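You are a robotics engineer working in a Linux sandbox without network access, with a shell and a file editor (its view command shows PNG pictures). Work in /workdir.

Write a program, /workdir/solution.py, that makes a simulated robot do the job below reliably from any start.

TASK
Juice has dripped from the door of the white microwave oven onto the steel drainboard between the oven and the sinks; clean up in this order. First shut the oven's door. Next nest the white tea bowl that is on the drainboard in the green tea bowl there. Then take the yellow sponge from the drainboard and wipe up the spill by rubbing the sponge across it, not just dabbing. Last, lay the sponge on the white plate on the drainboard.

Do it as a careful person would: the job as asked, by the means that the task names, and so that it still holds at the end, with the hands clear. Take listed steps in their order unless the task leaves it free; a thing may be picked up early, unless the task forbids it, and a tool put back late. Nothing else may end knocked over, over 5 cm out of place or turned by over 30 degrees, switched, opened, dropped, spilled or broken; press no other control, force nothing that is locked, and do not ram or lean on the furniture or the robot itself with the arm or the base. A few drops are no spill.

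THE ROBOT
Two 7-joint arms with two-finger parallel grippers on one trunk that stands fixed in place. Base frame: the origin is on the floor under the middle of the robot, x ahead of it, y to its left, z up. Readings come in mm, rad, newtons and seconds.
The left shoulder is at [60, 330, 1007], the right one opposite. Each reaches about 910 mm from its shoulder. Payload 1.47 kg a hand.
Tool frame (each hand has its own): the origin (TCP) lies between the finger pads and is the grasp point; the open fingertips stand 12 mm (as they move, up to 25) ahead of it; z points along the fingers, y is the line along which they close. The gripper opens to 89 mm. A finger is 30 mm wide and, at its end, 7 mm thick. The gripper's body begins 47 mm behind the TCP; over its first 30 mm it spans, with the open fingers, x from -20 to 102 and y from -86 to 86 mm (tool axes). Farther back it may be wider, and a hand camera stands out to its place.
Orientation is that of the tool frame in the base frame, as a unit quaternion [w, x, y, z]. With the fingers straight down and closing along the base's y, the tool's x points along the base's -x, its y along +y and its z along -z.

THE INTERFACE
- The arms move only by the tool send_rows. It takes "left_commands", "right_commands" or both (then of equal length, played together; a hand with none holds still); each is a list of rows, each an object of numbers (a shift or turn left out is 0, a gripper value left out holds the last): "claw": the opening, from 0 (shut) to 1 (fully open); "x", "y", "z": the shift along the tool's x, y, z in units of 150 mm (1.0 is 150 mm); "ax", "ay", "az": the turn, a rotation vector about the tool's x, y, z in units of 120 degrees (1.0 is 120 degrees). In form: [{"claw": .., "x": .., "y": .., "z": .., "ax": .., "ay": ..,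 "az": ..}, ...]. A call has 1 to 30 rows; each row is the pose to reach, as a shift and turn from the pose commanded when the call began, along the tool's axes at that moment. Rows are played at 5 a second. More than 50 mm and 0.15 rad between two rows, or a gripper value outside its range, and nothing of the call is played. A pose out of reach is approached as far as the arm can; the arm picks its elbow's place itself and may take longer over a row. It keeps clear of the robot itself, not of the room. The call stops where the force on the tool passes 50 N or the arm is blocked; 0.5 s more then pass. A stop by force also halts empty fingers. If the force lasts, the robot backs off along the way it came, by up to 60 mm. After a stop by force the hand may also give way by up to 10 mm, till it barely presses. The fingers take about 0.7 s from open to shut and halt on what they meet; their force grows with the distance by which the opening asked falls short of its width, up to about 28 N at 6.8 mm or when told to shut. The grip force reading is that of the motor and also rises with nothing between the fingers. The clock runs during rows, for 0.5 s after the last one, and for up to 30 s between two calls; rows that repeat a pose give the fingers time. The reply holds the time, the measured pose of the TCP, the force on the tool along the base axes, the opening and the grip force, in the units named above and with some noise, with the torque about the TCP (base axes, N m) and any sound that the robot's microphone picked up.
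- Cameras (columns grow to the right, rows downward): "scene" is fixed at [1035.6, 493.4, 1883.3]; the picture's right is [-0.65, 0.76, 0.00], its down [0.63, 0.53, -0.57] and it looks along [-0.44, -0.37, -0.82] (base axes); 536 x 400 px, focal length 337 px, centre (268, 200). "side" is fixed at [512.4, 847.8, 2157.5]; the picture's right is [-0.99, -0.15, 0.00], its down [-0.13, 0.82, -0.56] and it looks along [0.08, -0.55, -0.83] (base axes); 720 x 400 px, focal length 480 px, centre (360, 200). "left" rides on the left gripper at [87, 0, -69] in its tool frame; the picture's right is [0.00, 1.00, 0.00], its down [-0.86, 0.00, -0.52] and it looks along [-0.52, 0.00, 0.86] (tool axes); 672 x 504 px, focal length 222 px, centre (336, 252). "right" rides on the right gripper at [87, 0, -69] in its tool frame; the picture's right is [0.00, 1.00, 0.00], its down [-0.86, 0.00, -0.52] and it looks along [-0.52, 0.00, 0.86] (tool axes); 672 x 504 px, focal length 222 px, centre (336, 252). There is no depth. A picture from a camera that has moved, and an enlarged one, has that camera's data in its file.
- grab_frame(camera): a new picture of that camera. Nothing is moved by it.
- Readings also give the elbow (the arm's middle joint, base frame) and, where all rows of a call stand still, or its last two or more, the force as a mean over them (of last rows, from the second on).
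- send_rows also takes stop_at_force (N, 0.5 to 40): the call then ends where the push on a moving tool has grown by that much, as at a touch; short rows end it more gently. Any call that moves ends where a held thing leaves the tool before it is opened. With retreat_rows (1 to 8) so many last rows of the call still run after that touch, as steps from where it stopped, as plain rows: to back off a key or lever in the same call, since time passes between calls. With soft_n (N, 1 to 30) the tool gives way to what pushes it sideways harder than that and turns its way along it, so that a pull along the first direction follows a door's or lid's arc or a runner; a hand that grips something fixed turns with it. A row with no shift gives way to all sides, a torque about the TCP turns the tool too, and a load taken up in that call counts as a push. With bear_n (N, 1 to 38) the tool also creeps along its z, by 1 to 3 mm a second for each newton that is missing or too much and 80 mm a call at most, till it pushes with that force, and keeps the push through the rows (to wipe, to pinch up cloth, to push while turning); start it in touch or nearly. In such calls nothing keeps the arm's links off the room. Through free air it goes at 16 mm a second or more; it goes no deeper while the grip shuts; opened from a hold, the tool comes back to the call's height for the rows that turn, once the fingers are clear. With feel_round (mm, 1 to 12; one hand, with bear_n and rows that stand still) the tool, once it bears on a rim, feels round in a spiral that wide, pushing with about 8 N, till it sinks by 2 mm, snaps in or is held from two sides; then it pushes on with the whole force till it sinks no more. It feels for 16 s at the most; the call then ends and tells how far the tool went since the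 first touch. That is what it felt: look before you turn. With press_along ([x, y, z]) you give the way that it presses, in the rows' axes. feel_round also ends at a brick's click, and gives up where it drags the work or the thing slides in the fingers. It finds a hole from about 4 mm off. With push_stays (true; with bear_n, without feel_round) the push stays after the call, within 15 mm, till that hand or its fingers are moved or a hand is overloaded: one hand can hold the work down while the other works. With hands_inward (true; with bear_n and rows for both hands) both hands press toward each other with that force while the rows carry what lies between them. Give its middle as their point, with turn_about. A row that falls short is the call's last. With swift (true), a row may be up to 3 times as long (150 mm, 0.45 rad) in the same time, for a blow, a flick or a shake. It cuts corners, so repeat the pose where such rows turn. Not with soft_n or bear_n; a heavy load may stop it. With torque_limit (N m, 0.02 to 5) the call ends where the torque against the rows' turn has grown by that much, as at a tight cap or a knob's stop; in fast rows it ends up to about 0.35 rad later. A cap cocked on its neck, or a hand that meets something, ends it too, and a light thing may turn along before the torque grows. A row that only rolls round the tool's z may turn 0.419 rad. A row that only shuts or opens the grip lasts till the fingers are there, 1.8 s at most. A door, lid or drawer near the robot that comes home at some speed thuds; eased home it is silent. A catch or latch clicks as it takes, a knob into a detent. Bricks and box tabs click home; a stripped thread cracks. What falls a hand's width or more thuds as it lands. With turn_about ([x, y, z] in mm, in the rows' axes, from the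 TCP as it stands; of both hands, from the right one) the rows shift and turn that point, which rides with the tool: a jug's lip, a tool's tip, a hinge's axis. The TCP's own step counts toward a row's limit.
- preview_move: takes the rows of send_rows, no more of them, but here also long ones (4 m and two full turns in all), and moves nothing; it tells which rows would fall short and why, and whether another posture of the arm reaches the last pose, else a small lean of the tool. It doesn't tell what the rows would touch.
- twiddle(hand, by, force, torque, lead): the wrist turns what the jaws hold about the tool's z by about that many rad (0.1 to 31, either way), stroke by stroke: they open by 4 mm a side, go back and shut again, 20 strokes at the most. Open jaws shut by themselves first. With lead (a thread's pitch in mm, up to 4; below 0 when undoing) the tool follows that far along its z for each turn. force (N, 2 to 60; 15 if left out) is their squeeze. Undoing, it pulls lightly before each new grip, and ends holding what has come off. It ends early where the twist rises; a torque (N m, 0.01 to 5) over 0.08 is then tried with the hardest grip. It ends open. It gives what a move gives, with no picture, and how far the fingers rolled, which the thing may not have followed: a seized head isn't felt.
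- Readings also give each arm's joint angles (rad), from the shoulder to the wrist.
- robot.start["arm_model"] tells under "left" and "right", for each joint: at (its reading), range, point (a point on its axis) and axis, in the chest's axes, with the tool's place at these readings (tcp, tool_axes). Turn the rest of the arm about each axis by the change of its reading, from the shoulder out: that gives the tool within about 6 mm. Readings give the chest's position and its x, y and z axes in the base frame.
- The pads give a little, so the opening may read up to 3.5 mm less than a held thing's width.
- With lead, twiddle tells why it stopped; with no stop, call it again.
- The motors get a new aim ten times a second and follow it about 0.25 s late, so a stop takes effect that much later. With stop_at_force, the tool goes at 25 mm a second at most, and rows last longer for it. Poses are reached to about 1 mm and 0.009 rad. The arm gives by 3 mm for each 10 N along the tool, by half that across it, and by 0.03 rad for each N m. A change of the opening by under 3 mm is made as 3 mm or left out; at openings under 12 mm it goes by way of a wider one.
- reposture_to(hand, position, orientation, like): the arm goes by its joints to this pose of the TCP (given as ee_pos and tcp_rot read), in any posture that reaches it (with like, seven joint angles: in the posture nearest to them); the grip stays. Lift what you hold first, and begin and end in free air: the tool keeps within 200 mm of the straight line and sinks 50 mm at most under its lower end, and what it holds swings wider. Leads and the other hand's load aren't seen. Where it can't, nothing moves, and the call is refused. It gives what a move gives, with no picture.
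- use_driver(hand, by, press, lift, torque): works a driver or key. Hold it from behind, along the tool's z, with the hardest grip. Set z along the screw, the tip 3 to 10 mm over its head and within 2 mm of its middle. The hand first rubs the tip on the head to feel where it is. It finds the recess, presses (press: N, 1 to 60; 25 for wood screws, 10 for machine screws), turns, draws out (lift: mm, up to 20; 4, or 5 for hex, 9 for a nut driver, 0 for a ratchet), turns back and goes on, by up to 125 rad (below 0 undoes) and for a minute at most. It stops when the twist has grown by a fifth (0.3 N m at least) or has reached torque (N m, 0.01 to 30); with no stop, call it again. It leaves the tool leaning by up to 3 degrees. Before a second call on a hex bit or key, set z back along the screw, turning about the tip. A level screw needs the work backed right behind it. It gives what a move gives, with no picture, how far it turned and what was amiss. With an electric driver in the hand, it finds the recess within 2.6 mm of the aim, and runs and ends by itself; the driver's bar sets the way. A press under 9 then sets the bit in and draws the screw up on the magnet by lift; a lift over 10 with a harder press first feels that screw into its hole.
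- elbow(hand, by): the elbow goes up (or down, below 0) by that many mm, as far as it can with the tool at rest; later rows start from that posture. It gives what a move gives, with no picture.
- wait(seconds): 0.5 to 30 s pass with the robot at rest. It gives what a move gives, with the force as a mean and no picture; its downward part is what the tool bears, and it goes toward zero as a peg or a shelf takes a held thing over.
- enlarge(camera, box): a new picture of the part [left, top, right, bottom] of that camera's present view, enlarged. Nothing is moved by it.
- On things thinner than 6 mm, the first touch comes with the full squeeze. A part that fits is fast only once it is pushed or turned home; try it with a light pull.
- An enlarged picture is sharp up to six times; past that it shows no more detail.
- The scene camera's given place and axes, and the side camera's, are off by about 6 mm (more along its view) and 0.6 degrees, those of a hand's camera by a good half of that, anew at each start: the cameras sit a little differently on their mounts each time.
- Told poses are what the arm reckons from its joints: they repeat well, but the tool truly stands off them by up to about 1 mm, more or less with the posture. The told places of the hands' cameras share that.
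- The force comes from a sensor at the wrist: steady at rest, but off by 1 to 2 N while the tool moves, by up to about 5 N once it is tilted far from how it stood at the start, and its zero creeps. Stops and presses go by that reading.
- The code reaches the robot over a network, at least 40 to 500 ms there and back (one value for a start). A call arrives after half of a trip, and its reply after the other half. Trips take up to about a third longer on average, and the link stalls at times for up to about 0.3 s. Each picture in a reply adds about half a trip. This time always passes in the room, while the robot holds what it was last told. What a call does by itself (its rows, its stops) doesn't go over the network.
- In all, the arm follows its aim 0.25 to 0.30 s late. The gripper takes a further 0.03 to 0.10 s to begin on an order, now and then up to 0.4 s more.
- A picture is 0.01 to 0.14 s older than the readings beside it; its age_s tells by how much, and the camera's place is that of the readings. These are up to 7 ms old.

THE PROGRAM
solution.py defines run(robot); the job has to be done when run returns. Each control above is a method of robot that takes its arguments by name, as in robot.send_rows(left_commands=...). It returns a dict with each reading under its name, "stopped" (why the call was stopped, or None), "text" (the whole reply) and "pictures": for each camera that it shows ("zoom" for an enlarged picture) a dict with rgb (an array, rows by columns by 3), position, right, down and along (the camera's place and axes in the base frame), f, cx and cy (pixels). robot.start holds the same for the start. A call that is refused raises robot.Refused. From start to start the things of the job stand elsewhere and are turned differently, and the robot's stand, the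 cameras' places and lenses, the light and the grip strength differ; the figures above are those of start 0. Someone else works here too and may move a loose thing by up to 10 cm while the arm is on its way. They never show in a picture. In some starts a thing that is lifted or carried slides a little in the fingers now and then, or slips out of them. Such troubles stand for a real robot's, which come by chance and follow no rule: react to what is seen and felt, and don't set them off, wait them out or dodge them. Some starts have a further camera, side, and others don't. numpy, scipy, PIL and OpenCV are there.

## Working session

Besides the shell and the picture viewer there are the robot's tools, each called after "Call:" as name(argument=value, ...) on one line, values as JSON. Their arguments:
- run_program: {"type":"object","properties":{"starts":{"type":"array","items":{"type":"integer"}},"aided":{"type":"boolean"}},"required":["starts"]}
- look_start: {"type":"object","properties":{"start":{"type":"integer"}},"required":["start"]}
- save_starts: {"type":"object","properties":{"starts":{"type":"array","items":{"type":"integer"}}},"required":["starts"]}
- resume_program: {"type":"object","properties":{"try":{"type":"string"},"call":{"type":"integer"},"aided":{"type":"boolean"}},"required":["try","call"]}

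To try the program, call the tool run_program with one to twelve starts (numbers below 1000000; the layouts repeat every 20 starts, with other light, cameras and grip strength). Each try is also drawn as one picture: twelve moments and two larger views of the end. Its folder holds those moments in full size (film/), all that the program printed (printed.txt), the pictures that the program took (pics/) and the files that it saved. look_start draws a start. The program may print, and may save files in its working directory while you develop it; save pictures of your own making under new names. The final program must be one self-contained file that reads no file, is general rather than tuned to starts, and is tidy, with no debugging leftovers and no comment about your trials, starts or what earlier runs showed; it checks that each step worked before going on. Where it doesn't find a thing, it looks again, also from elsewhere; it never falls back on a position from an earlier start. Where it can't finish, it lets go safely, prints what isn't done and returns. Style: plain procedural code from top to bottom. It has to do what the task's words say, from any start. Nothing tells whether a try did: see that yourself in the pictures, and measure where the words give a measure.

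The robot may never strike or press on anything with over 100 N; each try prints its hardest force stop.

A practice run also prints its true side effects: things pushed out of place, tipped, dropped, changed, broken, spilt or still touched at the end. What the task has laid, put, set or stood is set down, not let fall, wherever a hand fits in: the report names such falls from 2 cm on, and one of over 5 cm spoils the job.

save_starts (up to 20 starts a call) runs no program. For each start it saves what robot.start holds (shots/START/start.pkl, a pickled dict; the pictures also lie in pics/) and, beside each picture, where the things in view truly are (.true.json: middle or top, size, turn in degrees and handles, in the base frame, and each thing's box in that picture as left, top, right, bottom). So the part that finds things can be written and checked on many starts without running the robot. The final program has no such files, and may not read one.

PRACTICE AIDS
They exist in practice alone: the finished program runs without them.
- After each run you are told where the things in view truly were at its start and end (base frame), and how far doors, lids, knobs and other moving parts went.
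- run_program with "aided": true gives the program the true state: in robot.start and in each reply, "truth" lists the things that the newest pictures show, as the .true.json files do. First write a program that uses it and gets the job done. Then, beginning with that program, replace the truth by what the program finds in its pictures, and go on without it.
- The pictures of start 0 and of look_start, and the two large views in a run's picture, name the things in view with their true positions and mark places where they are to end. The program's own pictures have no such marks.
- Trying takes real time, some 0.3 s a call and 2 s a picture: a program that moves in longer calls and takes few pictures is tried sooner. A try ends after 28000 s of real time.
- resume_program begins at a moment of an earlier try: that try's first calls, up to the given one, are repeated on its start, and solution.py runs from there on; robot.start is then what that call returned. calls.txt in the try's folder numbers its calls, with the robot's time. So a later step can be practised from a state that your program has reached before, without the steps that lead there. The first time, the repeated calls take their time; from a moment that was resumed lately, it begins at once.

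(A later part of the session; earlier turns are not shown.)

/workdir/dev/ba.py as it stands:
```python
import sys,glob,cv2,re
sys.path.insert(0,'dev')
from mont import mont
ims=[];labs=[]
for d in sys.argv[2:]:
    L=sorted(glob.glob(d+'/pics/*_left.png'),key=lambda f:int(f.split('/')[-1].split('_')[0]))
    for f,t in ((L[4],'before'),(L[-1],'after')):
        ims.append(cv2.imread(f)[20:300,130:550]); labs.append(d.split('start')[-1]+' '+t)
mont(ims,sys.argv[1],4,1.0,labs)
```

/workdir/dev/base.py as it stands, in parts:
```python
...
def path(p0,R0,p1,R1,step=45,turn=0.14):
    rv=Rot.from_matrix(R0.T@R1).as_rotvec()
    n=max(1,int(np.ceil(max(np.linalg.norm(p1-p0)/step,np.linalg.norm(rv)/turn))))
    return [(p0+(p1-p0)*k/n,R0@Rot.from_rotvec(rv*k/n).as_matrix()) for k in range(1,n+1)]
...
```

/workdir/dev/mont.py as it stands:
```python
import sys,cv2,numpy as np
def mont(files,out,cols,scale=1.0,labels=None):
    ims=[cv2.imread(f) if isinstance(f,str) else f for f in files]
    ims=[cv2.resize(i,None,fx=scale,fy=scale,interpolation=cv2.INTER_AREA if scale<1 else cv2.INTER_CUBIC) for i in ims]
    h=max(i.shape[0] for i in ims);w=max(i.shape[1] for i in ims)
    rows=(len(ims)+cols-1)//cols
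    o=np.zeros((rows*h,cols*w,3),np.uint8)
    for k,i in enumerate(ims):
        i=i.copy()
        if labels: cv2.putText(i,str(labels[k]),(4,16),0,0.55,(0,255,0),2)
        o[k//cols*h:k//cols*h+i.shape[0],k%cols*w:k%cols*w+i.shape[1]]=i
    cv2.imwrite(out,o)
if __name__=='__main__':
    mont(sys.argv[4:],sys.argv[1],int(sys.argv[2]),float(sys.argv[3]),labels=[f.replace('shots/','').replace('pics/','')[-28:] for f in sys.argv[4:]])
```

Call:
run_program(starts=[310,311,312,313,314,315,316,317,318,319])

```text
start 310: the program ran to its end; ended at 176 s after 96 calls; force stops 0; side effects: none; picture: runs/026_start310/film.png
truly, at the start (base frame, mm): microwave door middle [650.0, -303.0, 946.0], turned to 30.0 degrees (shut 0.0, open 100.0); tea bowl middle [593.0, 137.0, 877.0], turned -148.0 degrees; tea bowl middle [757.0, 213.0, 877.0], turned -85.0 degrees; sponge middle [880.0, 370.0, 868.0]; plate middle [618.0, 433.0, 864.0], turned -30.0 degrees; microwave power dial middle [710.0, -549.0, 999.0], turned to 180.0 degrees (shut 0.0, open 180.0); microwave timer dial middle [710.0, -549.0, 902.0], turned to 0.0 degrees (shut 0.0, open 300.0)
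truly, at the end (base frame, mm): microwave door middle [738.0, -319.0, 946.0], turned to -0.0 degrees (shut 0.0, open 100.0); tea bowl middle [756.0, 213.0, 891.0], turned -137.0 degrees; tea bowl middle [757.0, 213.0, 877.0], turned -85.0 degrees; sponge middle [618.0, 434.0, 877.0]; plate middle [618.0, 433.0, 864.0], turned -30.0 degrees; microwave power dial middle [710.0, -549.0, 999.0], turned to 180.0 degrees (shut 0.0, open 180.0)
truly, parts that move: microwave door turns from 0 (shut) to 100 (open) degrees: 30 at the start, -0 to 30 on the way, -0 at the end; microwave power dial turns from 0 (shut) to 180 (open) degrees: 180 at the start, 180 to 180 on the way, 180 at the end; microwave timer dial turns from 0 (shut) to 300 (open) degrees: 0 at the start, 0 to 0 on the way, 0 at the end; microwave turntable turns from 0 (shut) to 90 (open) degrees: 0 at the start, 0 to 0 on the way, 0 at the end; samovar switch turns from 0 (shut) to 90 (open) degrees: 0 at the start, 0 to 0 on the way, 0 at the end; samovar tap key turns from 0 (shut) to 90 (open) degrees: 0 at the start, 0 to 0 on the way, 0 at the end; glasswasher start button slides from 0 (shut) to 2 (open) mm: -0 at the start, -0 to -0 on the way, -0 at the end; glasswasher program dial turns from 0 (shut) to 240 (open) degrees: 0 at the start, 0 to 0 on the way, 0 at the end
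Done: shut the oven's door
Done: nest the tea bowls
Done: wipe up the juice and lay the sponge on the plate

start 311: the program ran to its end; ended at 221 s after 96 calls; force stops 0; side effects: none; picture: runs/026_start311/film.png
truly, at the start (base frame, mm): microwave door middle [650.0, -353.0, 946.0], turned to 30.0 degrees (shut 0.0, open 100.0); tea bowl middle [552.0, 13.0, 877.0], turned -63.0 degrees; tea bowl middle [773.0, 89.0, 877.0], turned -94.0 degrees; sponge middle [880.0, 320.0, 868.0]; plate middle [630.0, 281.0, 864.0], turned 80.0 degrees; microwave power dial middle [710.0, -599.0, 999.0], turned to 180.0 degrees (shut 0.0, open 180.0)
truly, at the end (base frame, mm): microwave door middle [738.0, -369.0, 946.0], turned to -0.0 degrees (shut 0.0, open 100.0); tea bowl middle [772.0, 89.0, 889.0], turned -54.0 degrees; tea bowl middle [773.0, 89.0, 877.0], turned -94.0 degrees; sponge middle [631.0, 283.0, 877.0]; plate middle [630.0, 281.0, 864.0], turned 80.0 degrees; microwave power dial middle [710.0, -599.0, 999.0], turned to 180.0 degrees (shut 0.0, open 180.0)
truly, parts that move: microwave door turns from 0 (shut) to 100 (open) degrees: 30 at the start, -0 to 30 on the way, -0 at the end; microwave power dial turns from 0 (shut) to 180 (open) degrees: 180 at the start, 180 to 180 on the way, 180 at the end; microwave timer dial turns from 0 (shut) to 300 (open) degrees: 0 at the start, 0 to 0 on the way, 0 at the end; microwave turntable turns from 0 (shut) to 90 (open) degrees: 0 at the start, 0 to 0 on the way, 0 at the end; samovar switch turns from 0 (shut) to 90 (open) degrees: 0 at the start, 0 to 0 on the way, 0 at the end; samovar tap key turns from 0 (shut) to 90 (open) degrees: 0 at the start, 0 to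 0 on the way, 0 at the end; glasswasher start button slides from 0 (shut) to 2 (open) mm: -0 at the start, -0 to -0 on the way, -0 at the end; glasswasher program dial turns from 0 (shut) to 240 (open) degrees: 0 at the start, 0 to 0 on the way, 0 at the end
Done: shut the oven's door
Done: nest the tea bowls
Done: wipe up the juice and lay the sponge on the plate

start 312: the program ran to its end; ended at 183 s after 98 calls; force stops 0; side effects: none; picture: runs/026_start312/film.png
truly, at the start (base frame, mm): microwave door middle [650.0, -303.0, 946.0], turned to 30.0 degrees (shut 0.0, open 100.0); tea bowl middle [570.0, 131.0, 877.0], turned 136.0 degrees; tea bowl middle [789.0, 134.0, 877.0], turned -8.0 degrees; sponge middle [880.0, 370.0, 868.0]; plate middle [611.0, 430.0, 864.0], turned -61.0 degrees; microwave power dial middle [710.0, -549.0, 999.0], turned to 180.0 degrees (shut 0.0, open 180.0); microwave timer dial middle [710.0, -549.0, 902.0], turned to 0.0 degrees (shut 0.0, open 300.0)
truly, at the end (base frame, mm): microwave door middle [738.0, -319.0, 946.0], turned to -0.0 degrees (shut 0.0, open 100.0); tea bowl middle [791.0, 135.0, 889.0], turned 135.0 degrees; tea bowl middle [789.0, 134.0, 877.0], turned -9.0 degrees; sponge middle [612.0, 429.0, 877.0]; plate middle [611.0, 430.0, 864.0], turned -61.0 degrees; microwave power dial middle [710.0, -549.0, 999.0], turned to 180.0 degrees (shut 0.0, open 180.0)
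truly, parts that move: microwave door turns from 0 (shut) to 100 (open) degrees: 30 at the start, -0 to 30 on the way, -0 at the end; microwave power dial turns from 0 (shut) to 180 (open) degrees: 180 at the start, 180 to 180 on the way, 180 at the end; microwave timer dial turns from 0 (shut) to 300 (open) degrees: 0 at the start, 0 to 0 on the way, 0 at the end; microwave turntable turns from 0 (shut) to 90 (open) degrees: 0 at the start, 0 to 0 on the way, 0 at the end; samovar switch turns from 0 (shut) to 90 (open) degrees: 0 at the start, 0 to 0 on the way, 0 at the end; samovar tap key turns from 0 (shut) to 90 (open) degrees: 0 at the start, 0 to 0 on the way, 0 at the end; glasswasher start button slides from 0 (shut) to 2 (open) mm: -0 at the start, -0 to -0 on the way, -0 at the end; glasswasher program dial turns from 0 (shut) to 240 (open) degrees: 0 at the start, 0 to 0 on the way, 0 at the end
Done: shut the oven's door
Done: nest the tea bowls
Done: wipe up the juice and lay the sponge on the plate

start 313: the program ran to its end; ended at 178 s after 98 calls; force stops 0; side effects: none; picture: runs/026_start313/film.png
truly, at the start (base frame, mm): microwave door middle [650.0, -303.0, 946.0], turned to 30.0 degrees (shut 0.0, open 100.0); tea bowl middle [568.0, 84.0, 877.0], turned 112.0 degrees; tea bowl middle [830.0, 160.0, 877.0], turned -102.0 degrees; sponge middle [880.0, 370.0, 868.0]; plate middle [617.0, 276.0, 864.0], turned -179.0 degrees; microwave power dial middle [710.0, -549.0, 999.0], turned to 180.0 degrees (shut 0.0, open 180.0)
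truly, at the end (base frame, mm): microwave door middle [738.0, -319.0, 946.0], turned to -0.0 degrees (shut 0.0, open 100.0); tea bowl middle [830.0, 160.0, 889.0], turned 119.0 degrees; tea bowl middle [830.0, 160.0, 877.0], turned -102.0 degrees; sponge middle [619.0, 275.0, 877.0]; plate middle [617.0, 276.0, 864.0], turned -179.0 degrees; microwave power dial middle [710.0, -549.0, 999.0], turned to 180.0 degrees (shut 0.0, open 180.0)
truly, parts that move: microwave door turns from 0 (shut) to 100 (open) degrees: 30 at the start, -0 to 30 on the way, -0 at the end; microwave power dial turns from 0 (shut) to 180 (open) degrees: 180 at the start, 180 to 180 on the way, 180 at the end; microwave timer dial turns from 0 (shut) to 300 (open) degrees: 0 at the start, 0 to 0 on the way, 0 at the end; microwave turntable turns from 0 (shut) to 90 (open) degrees: 0 at the start, 0 to 0 on the way, 0 at the end; samovar switch turns from 0 (shut) to 90 (open) degrees: 0 at the start, 0 to 0 on the way, 0 at the end; samovar tap key turns from 0 (shut) to 90 (open) degrees: 0 at the start, 0 to 0 on the way, 0 at the end; glasswasher start button slides from 0 (shut) to 2 (open) mm: -0 at the start, -0 to -0 on the way, -0 at the end; glasswasher program dial turns from 0 (shut) to 240 (open) degrees: 0 at the start, 0 to 0 on the way, 0 at the end
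Done: shut the oven's door
Done: nest the tea bowls
Done: wipe up the juice and lay the sponge on the plate

start 314: the program ran to its end; ended at 208 s after 96 calls; force stops 0; side effects: none; picture: runs/026_start314/film.png
truly, at the start (base frame, mm): microwave door middle [650.0, -253.0, 946.0], turned to 30.0 degrees (shut 0.0, open 100.0); tea bowl middle [578.0, 181.0, 877.0], turned 135.0 degrees; tea bowl middle [830.0, 210.0, 877.0], turned -102.0 degrees; sponge middle [880.0, 420.0, 868.0]; plate middle [634.0, 434.0, 864.0], turned 35.0 degrees; microwave power dial middle [710.0, -499.0, 999.0], turned to 180.0 degrees (shut 0.0, open 180.0); microwave timer dial middle [710.0, -499.0, 902.0], turned to 0.0 degrees (shut 0.0, open 300.0)
truly, at the end (base frame, mm): microwave door middle [738.0, -269.0, 946.0], turned to -0.0 degrees (shut 0.0, open 100.0); tea bowl middle [830.0, 210.0, 889.0], turned 146.0 degrees; tea bowl middle [830.0, 210.0, 877.0], turned -102.0 degrees; sponge middle [635.0, 433.0, 877.0]; plate middle [634.0, 434.0, 864.0], turned 35.0 degrees; microwave power dial middle [710.0, -499.0, 999.0], turned to 180.0 degrees (shut 0.0, open 180.0); microwave timer dial middle [710.0, -499.0, 902.0], turned to 0.0 degrees (shut 0.0, open 300.0)
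truly, parts that move: microwave door turns from 0 (shut) to 100 (open) degrees: 30 at the start, -0 to 30 on the way, -0 at the end; microwave power dial turns from 0 (shut) to 180 (open) degrees: 180 at the start, 180 to 180 on the way, 180 at the end; microwave timer dial turns from 0 (shut) to 300 (open) degrees: 0 at the start, 0 to 0 on the way, 0 at the end; microwave turntable turns from 0 (shut) to 90 (open) degrees: 0 at the start, 0 to 0 on the way, 0 at the end; samovar switch turns from 0 (shut) to 90 (open) degrees: 0 at the start, 0 to 0 on the way, 0 at the end; samovar tap key turns from 0 (shut) to 90 (open) degrees: 0 at the start, 0 to 0 on the way, 0 at the end; glasswasher start button slides from 0 (shut) to 2 (open) mm: -0 at the start, -0 to -0 on the way, -0 at the end; glasswasher program dial turns from 0 (shut) to 240 (open) degrees: 0 at the start, 0 to 0 on the way, 0 at the end
Done: shut the oven's door
Done: nest the tea bowls
Done: wipe up the juice and lay the sponge on the plate

start 315: the program ran to its end; ended at 191 s after 97 calls; force stops 0; side effects: none; picture: runs/026_start315/film.png
truly, at the start (base frame, mm): microwave door middle [650.0, -303.0, 946.0], turned to 30.0 degrees (shut 0.0, open 100.0); tea bowl middle [649.0, 137.0, 877.0], turned 173.0 degrees; tea bowl middle [830.0, 160.0, 877.0], turned -102.0 degrees; sponge middle [880.0, 370.0, 868.0]; plate middle [620.0, 412.0, 864.0], turned -142.0 degrees; microwave power dial middle [710.0, -549.0, 999.0], turned to 180.0 degrees (shut 0.0, open 180.0); microwave timer dial middle [710.0, -549.0, 902.0], turned to 0.0 degrees (shut 0.0, open 300.0)
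truly, at the end (base frame, mm): microwave door middle [738.0, -319.0, 946.0], turned to -0.0 degrees (shut 0.0, open 100.0); tea bowl middle [830.0, 160.0, 889.0], turned -179.0 degrees; tea bowl middle [830.0, 160.0, 877.0], turned -102.0 degrees; sponge middle [621.0, 413.0, 877.0]; plate middle [620.0, 412.0, 864.0], turned -142.0 degrees; microwave power dial middle [710.0, -549.0, 999.0], turned to 180.0 degrees (shut 0.0, open 180.0)
truly, parts that move: microwave door turns from 0 (shut) to 100 (open) degrees: 30 at the start, -0 to 30 on the way, -0 at the end; microwave power dial turns from 0 (shut) to 180 (open) degrees: 180 at the start, 180 to 180 on the way, 180 at the end; microwave timer dial turns from 0 (shut) to 300 (open) degrees: 0 at the start, 0 to 0 on the way, 0 at the end; microwave turntable turns from 0 (shut) to 90 (open) degrees: 0 at the start, 0 to 0 on the way, 0 at the end; samovar switch turns from 0 (shut) to 90 (open) degrees: 0 at the start, 0 to 0 on the way, 0 at the end; samovar tap key turns from 0 (shut) to 90 (open) degrees: 0 at the start, 0 to 0 on the way, 0 at the end; glasswasher start button slides from 0 (shut) to 2 (open) mm: -0 at the start, -0 to -0 on the way, -0 at the end; spray bottle trigger turns from 0 (shut) to 20 (open) degrees: -0 at the start, -0 to -0 on the way, -0 at the end
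Done: shut the oven's door
Done: nest the tea bowls
Done: wipe up the juice and lay the sponge on the plate

start 316: the program ran to its end; ended at 206 s after 97 calls; force stops 0; side effects: none; picture: runs/026_start316/film.png
truly, at the start (base frame, mm): microwave door middle [650.0, -353.0, 946.0], turned to 30.0 degrees (shut 0.0, open 100.0); tea bowl middle [568.0, -88.0, 877.0], turned 28.0 degrees; tea bowl middle [886.0, 180.0, 877.0], turned 80.0 degrees; sponge middle [880.0, 320.0, 868.0]; plate middle [604.0, 335.0, 864.0], turned 152.0 degrees; microwave power dial middle [710.0, -599.0, 999.0], turned to 180.0 degrees (shut 0.0, open 180.0)
truly, at the end (base frame, mm): microwave door middle [738.0, -369.0, 946.0], turned to 0.0 degrees (shut 0.0, open 100.0); tea bowl middle [885.0, 180.0, 889.0], turned 44.0 degrees; tea bowl middle [886.0, 180.0, 877.0], turned 80.0 degrees; sponge middle [605.0, 333.0, 877.0]; plate middle [604.0, 335.0, 864.0], turned 152.0 degrees; microwave power dial middle [710.0, -599.0, 999.0], turned to 180.0 degrees (shut 0.0, open 180.0)
truly, parts that move: microwave door turns from 0 (shut) to 100 (open) degrees: 30 at the start, 0 to 30 on the way, 0 at the end; microwave power dial turns from 0 (shut) to 180 (open) degrees: 180 at the start, 180 to 180 on the way, 180 at the end; water heater switch turns from 0 (shut) to 90 (open) degrees: 0 at the start, 0 to 0 on the way, 0 at the end; microwave timer dial turns from 0 (shut) to 300 (open) degrees: 0 at the start, 0 to 0 on the way, 0 at the end; microwave turntable turns from 0 (shut) to 90 (open) degrees: 0 at the start, 0 to 0 on the way, 0 at the end; samovar switch turns from 0 (shut) to 90 (open) degrees: 0 at the start, 0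 to 0 on the way, 0 at the end; samovar tap key turns from 0 (shut) to 90 (open) degrees: 0 at the start, 0 to 0 on the way, 0 at the end; glasswasher start button slides from 0 (shut) to 2 (open) mm: -0 at the start, -0 to -0 on the way, -0 at the end
Done: shut the oven's door
Done: nest the tea bowls
Done: wipe up the juice and lay the sponge on the plate

start 317: the program ran to its end; ended at 235 s after 119 calls; force stops 0; side effects: none; picture: runs/026_start317/film.png
truly, at the start (base frame, mm): microwave door middle [650.0, -303.0, 946.0], turned to 30.0 degrees (shut 0.0, open 100.0); tea bowl middle [578.0, 122.0, 877.0], turned 147.0 degrees; tea bowl middle [846.0, 226.0, 877.0], turned -174.0 degrees; sponge middle [880.0, 370.0, 868.0]; plate middle [614.0, 393.0, 864.0], turned -145.0 degrees; microwave power dial middle [710.0, -549.0, 999.0], turned to 180.0 degrees (shut 0.0, open 180.0); microwave timer dial middle [710.0, -549.0, 902.0], turned to 0.0 degrees (shut 0.0, open 300.0)
truly, at the end (base frame, mm): microwave door middle [738.0, -319.0, 946.0], turned to 0.0 degrees (shut 0.0, open 100.0); tea bowl middle [845.0, 225.0, 889.0], turned 150.0 degrees; tea bowl middle [846.0, 226.0, 877.0], turned -174.0 degrees; sponge middle [614.0, 394.0, 877.0]; plate middle [614.0, 393.0, 864.0], turned -145.0 degrees; microwave power dial middle [710.0, -549.0, 999.0], turned to 180.0 degrees (shut 0.0, open 180.0)
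truly, parts that move: microwave door turns from 0 (shut) to 100 (open) degrees: 30 at the start, 0 to 30 on the way, 0 at the end; microwave power dial turns from 0 (shut) to 180 (open) degrees: 180 at the start, 180 to 180 on the way, 180 at the end; microwave timer dial turns from 0 (shut) to 300 (open) degrees: 0 at the start, 0 to 0 on the way, 0 at the end; microwave turntable turns from 0 (shut) to 90 (open) degrees: 0 at the start, 0 to 0 on the way, 0 at the end; samovar switch turns from 0 (shut) to 90 (open) degrees: 0 at the start, 0 to 0 on the way, 0 at the end; samovar tap key turns from 0 (shut) to 90 (open) degrees: 0 at the start, 0 to 0 on the way, 0 at the end; glasswasher start button slides from 0 (shut) to 2 (open) mm: -0 at the start, -0 to -0 on the way, -0 at the end; glasswasher program dial turns from 0 (shut) to 240 (open) degrees: 0 at the start, 0 to 0 on the way, 0 at the end
Done: shut the oven's door
Done: nest the tea bowls
Done: wipe up the juice and lay the sponge on the plate

start 318: the program ran to its end; ended at 203 s after 97 calls; force stops 0; side effects: none; picture: runs/026_start318/film.png
truly, at the start (base frame, mm): microwave door middle [650.0, -303.0, 946.0], turned to 30.0 degrees (shut 0.0, open 100.0); tea bowl middle [562.0, 20.0, 877.0], turned 164.0 degrees; tea bowl middle [728.0, 160.0, 877.0], turned 4.0 degrees; sponge middle [880.0, 370.0, 868.0]; plate middle [700.0, 368.0, 864.0], turned 77.0 degrees; microwave power dial middle [710.0, -549.0, 999.0], turned to 180.0 degrees (shut 0.0, open 180.0)
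truly, at the end (base frame, mm): microwave door middle [738.0, -319.0, 946.0], turned to -0.0 degrees (shut 0.0, open 100.0); tea bowl middle [728.0, 160.0, 889.0], turned -178.0 degrees; tea bowl middle [728.0, 160.0, 877.0], turned 4.0 degrees; sponge middle [699.0, 366.0, 877.0]; plate middle [700.0, 368.0, 864.0], turned 77.0 degrees; microwave power dial middle [710.0, -549.0, 999.0], turned to 180.0 degrees (shut 0.0, open 180.0)
truly, parts that move: microwave door turns from 0 (shut) to 100 (open) degrees: 30 at the start, -0 to 30 on the way, -0 at the end; microwave power dial turns from 0 (shut) to 180 (open) degrees: 180 at the start, 180 to 180 on the way, 180 at the end; microwave timer dial turns from 0 (shut) to 300 (open) degrees: 0 at the start, 0 to 0 on the way, 0 at the end; microwave turntable turns from 0 (shut) to 90 (open) degrees: 0 at the start, 0 to 0 on the way, 0 at the end; samovar switch turns from 0 (shut) to 90 (open) degrees: 0 at the start, 0 to 0 on the way, 0 at the end; samovar tap key turns from 0 (shut) to 90 (open) degrees: 0 at the start, 0 to 0 on the way, 0 at the end; glasswasher start button slides from 0 (shut) to 2 (open) mm: -0 at the start, -0 to -0 on the way, -0 at the end; glasswasher program dial turns from 0 (shut) to 240 (open) degrees: 0 at the start, 0 to 0 on the way, 0 at the end
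Done: shut the oven's door
Done: nest the tea bowls
Done: wipe up the juice and lay the sponge on the plate

start 319: the program ran to its end; ended at 191 s after 98 calls; force stops 0; side effects: none; picture: runs/026_start319/film.png
truly, at the start (base frame, mm): microwave door middle [650.0, -303.0, 946.0], turned to 30.0 degrees (shut 0.0, open 100.0); tea bowl middle [575.0, 83.0, 877.0], turned -176.0 degrees; tea bowl middle [792.0, 154.0, 877.0], turned 55.0 degrees; sponge middle [880.0, 370.0, 868.0]; plate middle [636.0, 420.0, 864.0], turned 73.0 degrees; microwave power dial middle [710.0, -549.0, 999.0], turned to 180.0 degrees (shut 0.0, open 180.0); microwave timer dial middle [710.0, -549.0, 902.0], turned to 0.0 degrees (shut 0.0, open 300.0)
truly, at the end (base frame, mm): microwave door middle [738.0, -319.0, 946.0], turned to -0.0 degrees (shut 0.0, open 100.0); tea bowl middle [792.0, 154.0, 889.0], turned -166.0 degrees; tea bowl middle [792.0, 154.0, 877.0], turned 55.0 degrees; sponge middle [637.0, 420.0, 877.0]; plate middle [636.0, 420.0, 864.0], turned 73.0 degrees; microwave power dial middle [710.0, -549.0, 999.0], turned to 180.0 degrees (shut 0.0, open 180.0)
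truly, parts that move: microwave door turns from 0 (shut) to 100 (open) degrees: 30 at the start, -0 to 30 on the way, -0 at the end; microwave power dial turns from 0 (shut) to 180 (open) degrees: 180 at the start, 180 to 180 on the way, 180 at the end; microwave timer dial turns from 0 (shut) to 300 (open) degrees: 0 at the start, 0 to 0 on the way, 0 at the end; microwave turntable turns from 0 (shut) to 90 (open) degrees: 0 at the start, 0 to 0 on the way, 0 at the end; samovar switch turns from 0 (shut) to 90 (open) degrees: 0 at the start, 0 to 0 on the way, 0 at the end; samovar tap key turns from 0 (shut) to 90 (open) degrees: 0 at the start, 0 to 0 on the way, 0 at the end; glasswasher start button slides from 0 (shut) to 2 (open) mm: -0 at the start, -0 to -0 on the way, -0 at the end; glasswasher program dial turns from 0 (shut) to 240 (open) degrees: 0 at the start, 0 to 0 on the way, 0 at the end
Done: shut the oven's door
Done: nest the tea bowls
Done: wipe up the juice and lay the sponge on the plate
```

```bash
cd /workdir && python3 dev/ba.py dev/ba026.png runs/026_start31*; python3 - <<'EOF'
import sys,glob;sys.path.insert(0,'dev')
from mont import mont
import cv2
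L=sorted(glob.glob('runs/026_start317/pics/*_left.png'),key=lambda f:int(f.split('/')[-1].split('_')[0]))
mont(L[3:],'dev/m1.png',6,0.42,[f.split('/')[-1] for f in L[3:]])
L=sorted(glob.glob('runs/026_start310/pics/*_left.png'),key=lambda f:int(f.split('/')[-1].split('_')[0]))
mont([cv2.imread(f)[90:260,270:500] for f in L[-2:]],'dev/m2.png',2,3)
EOF
```

```text
(no output)
```

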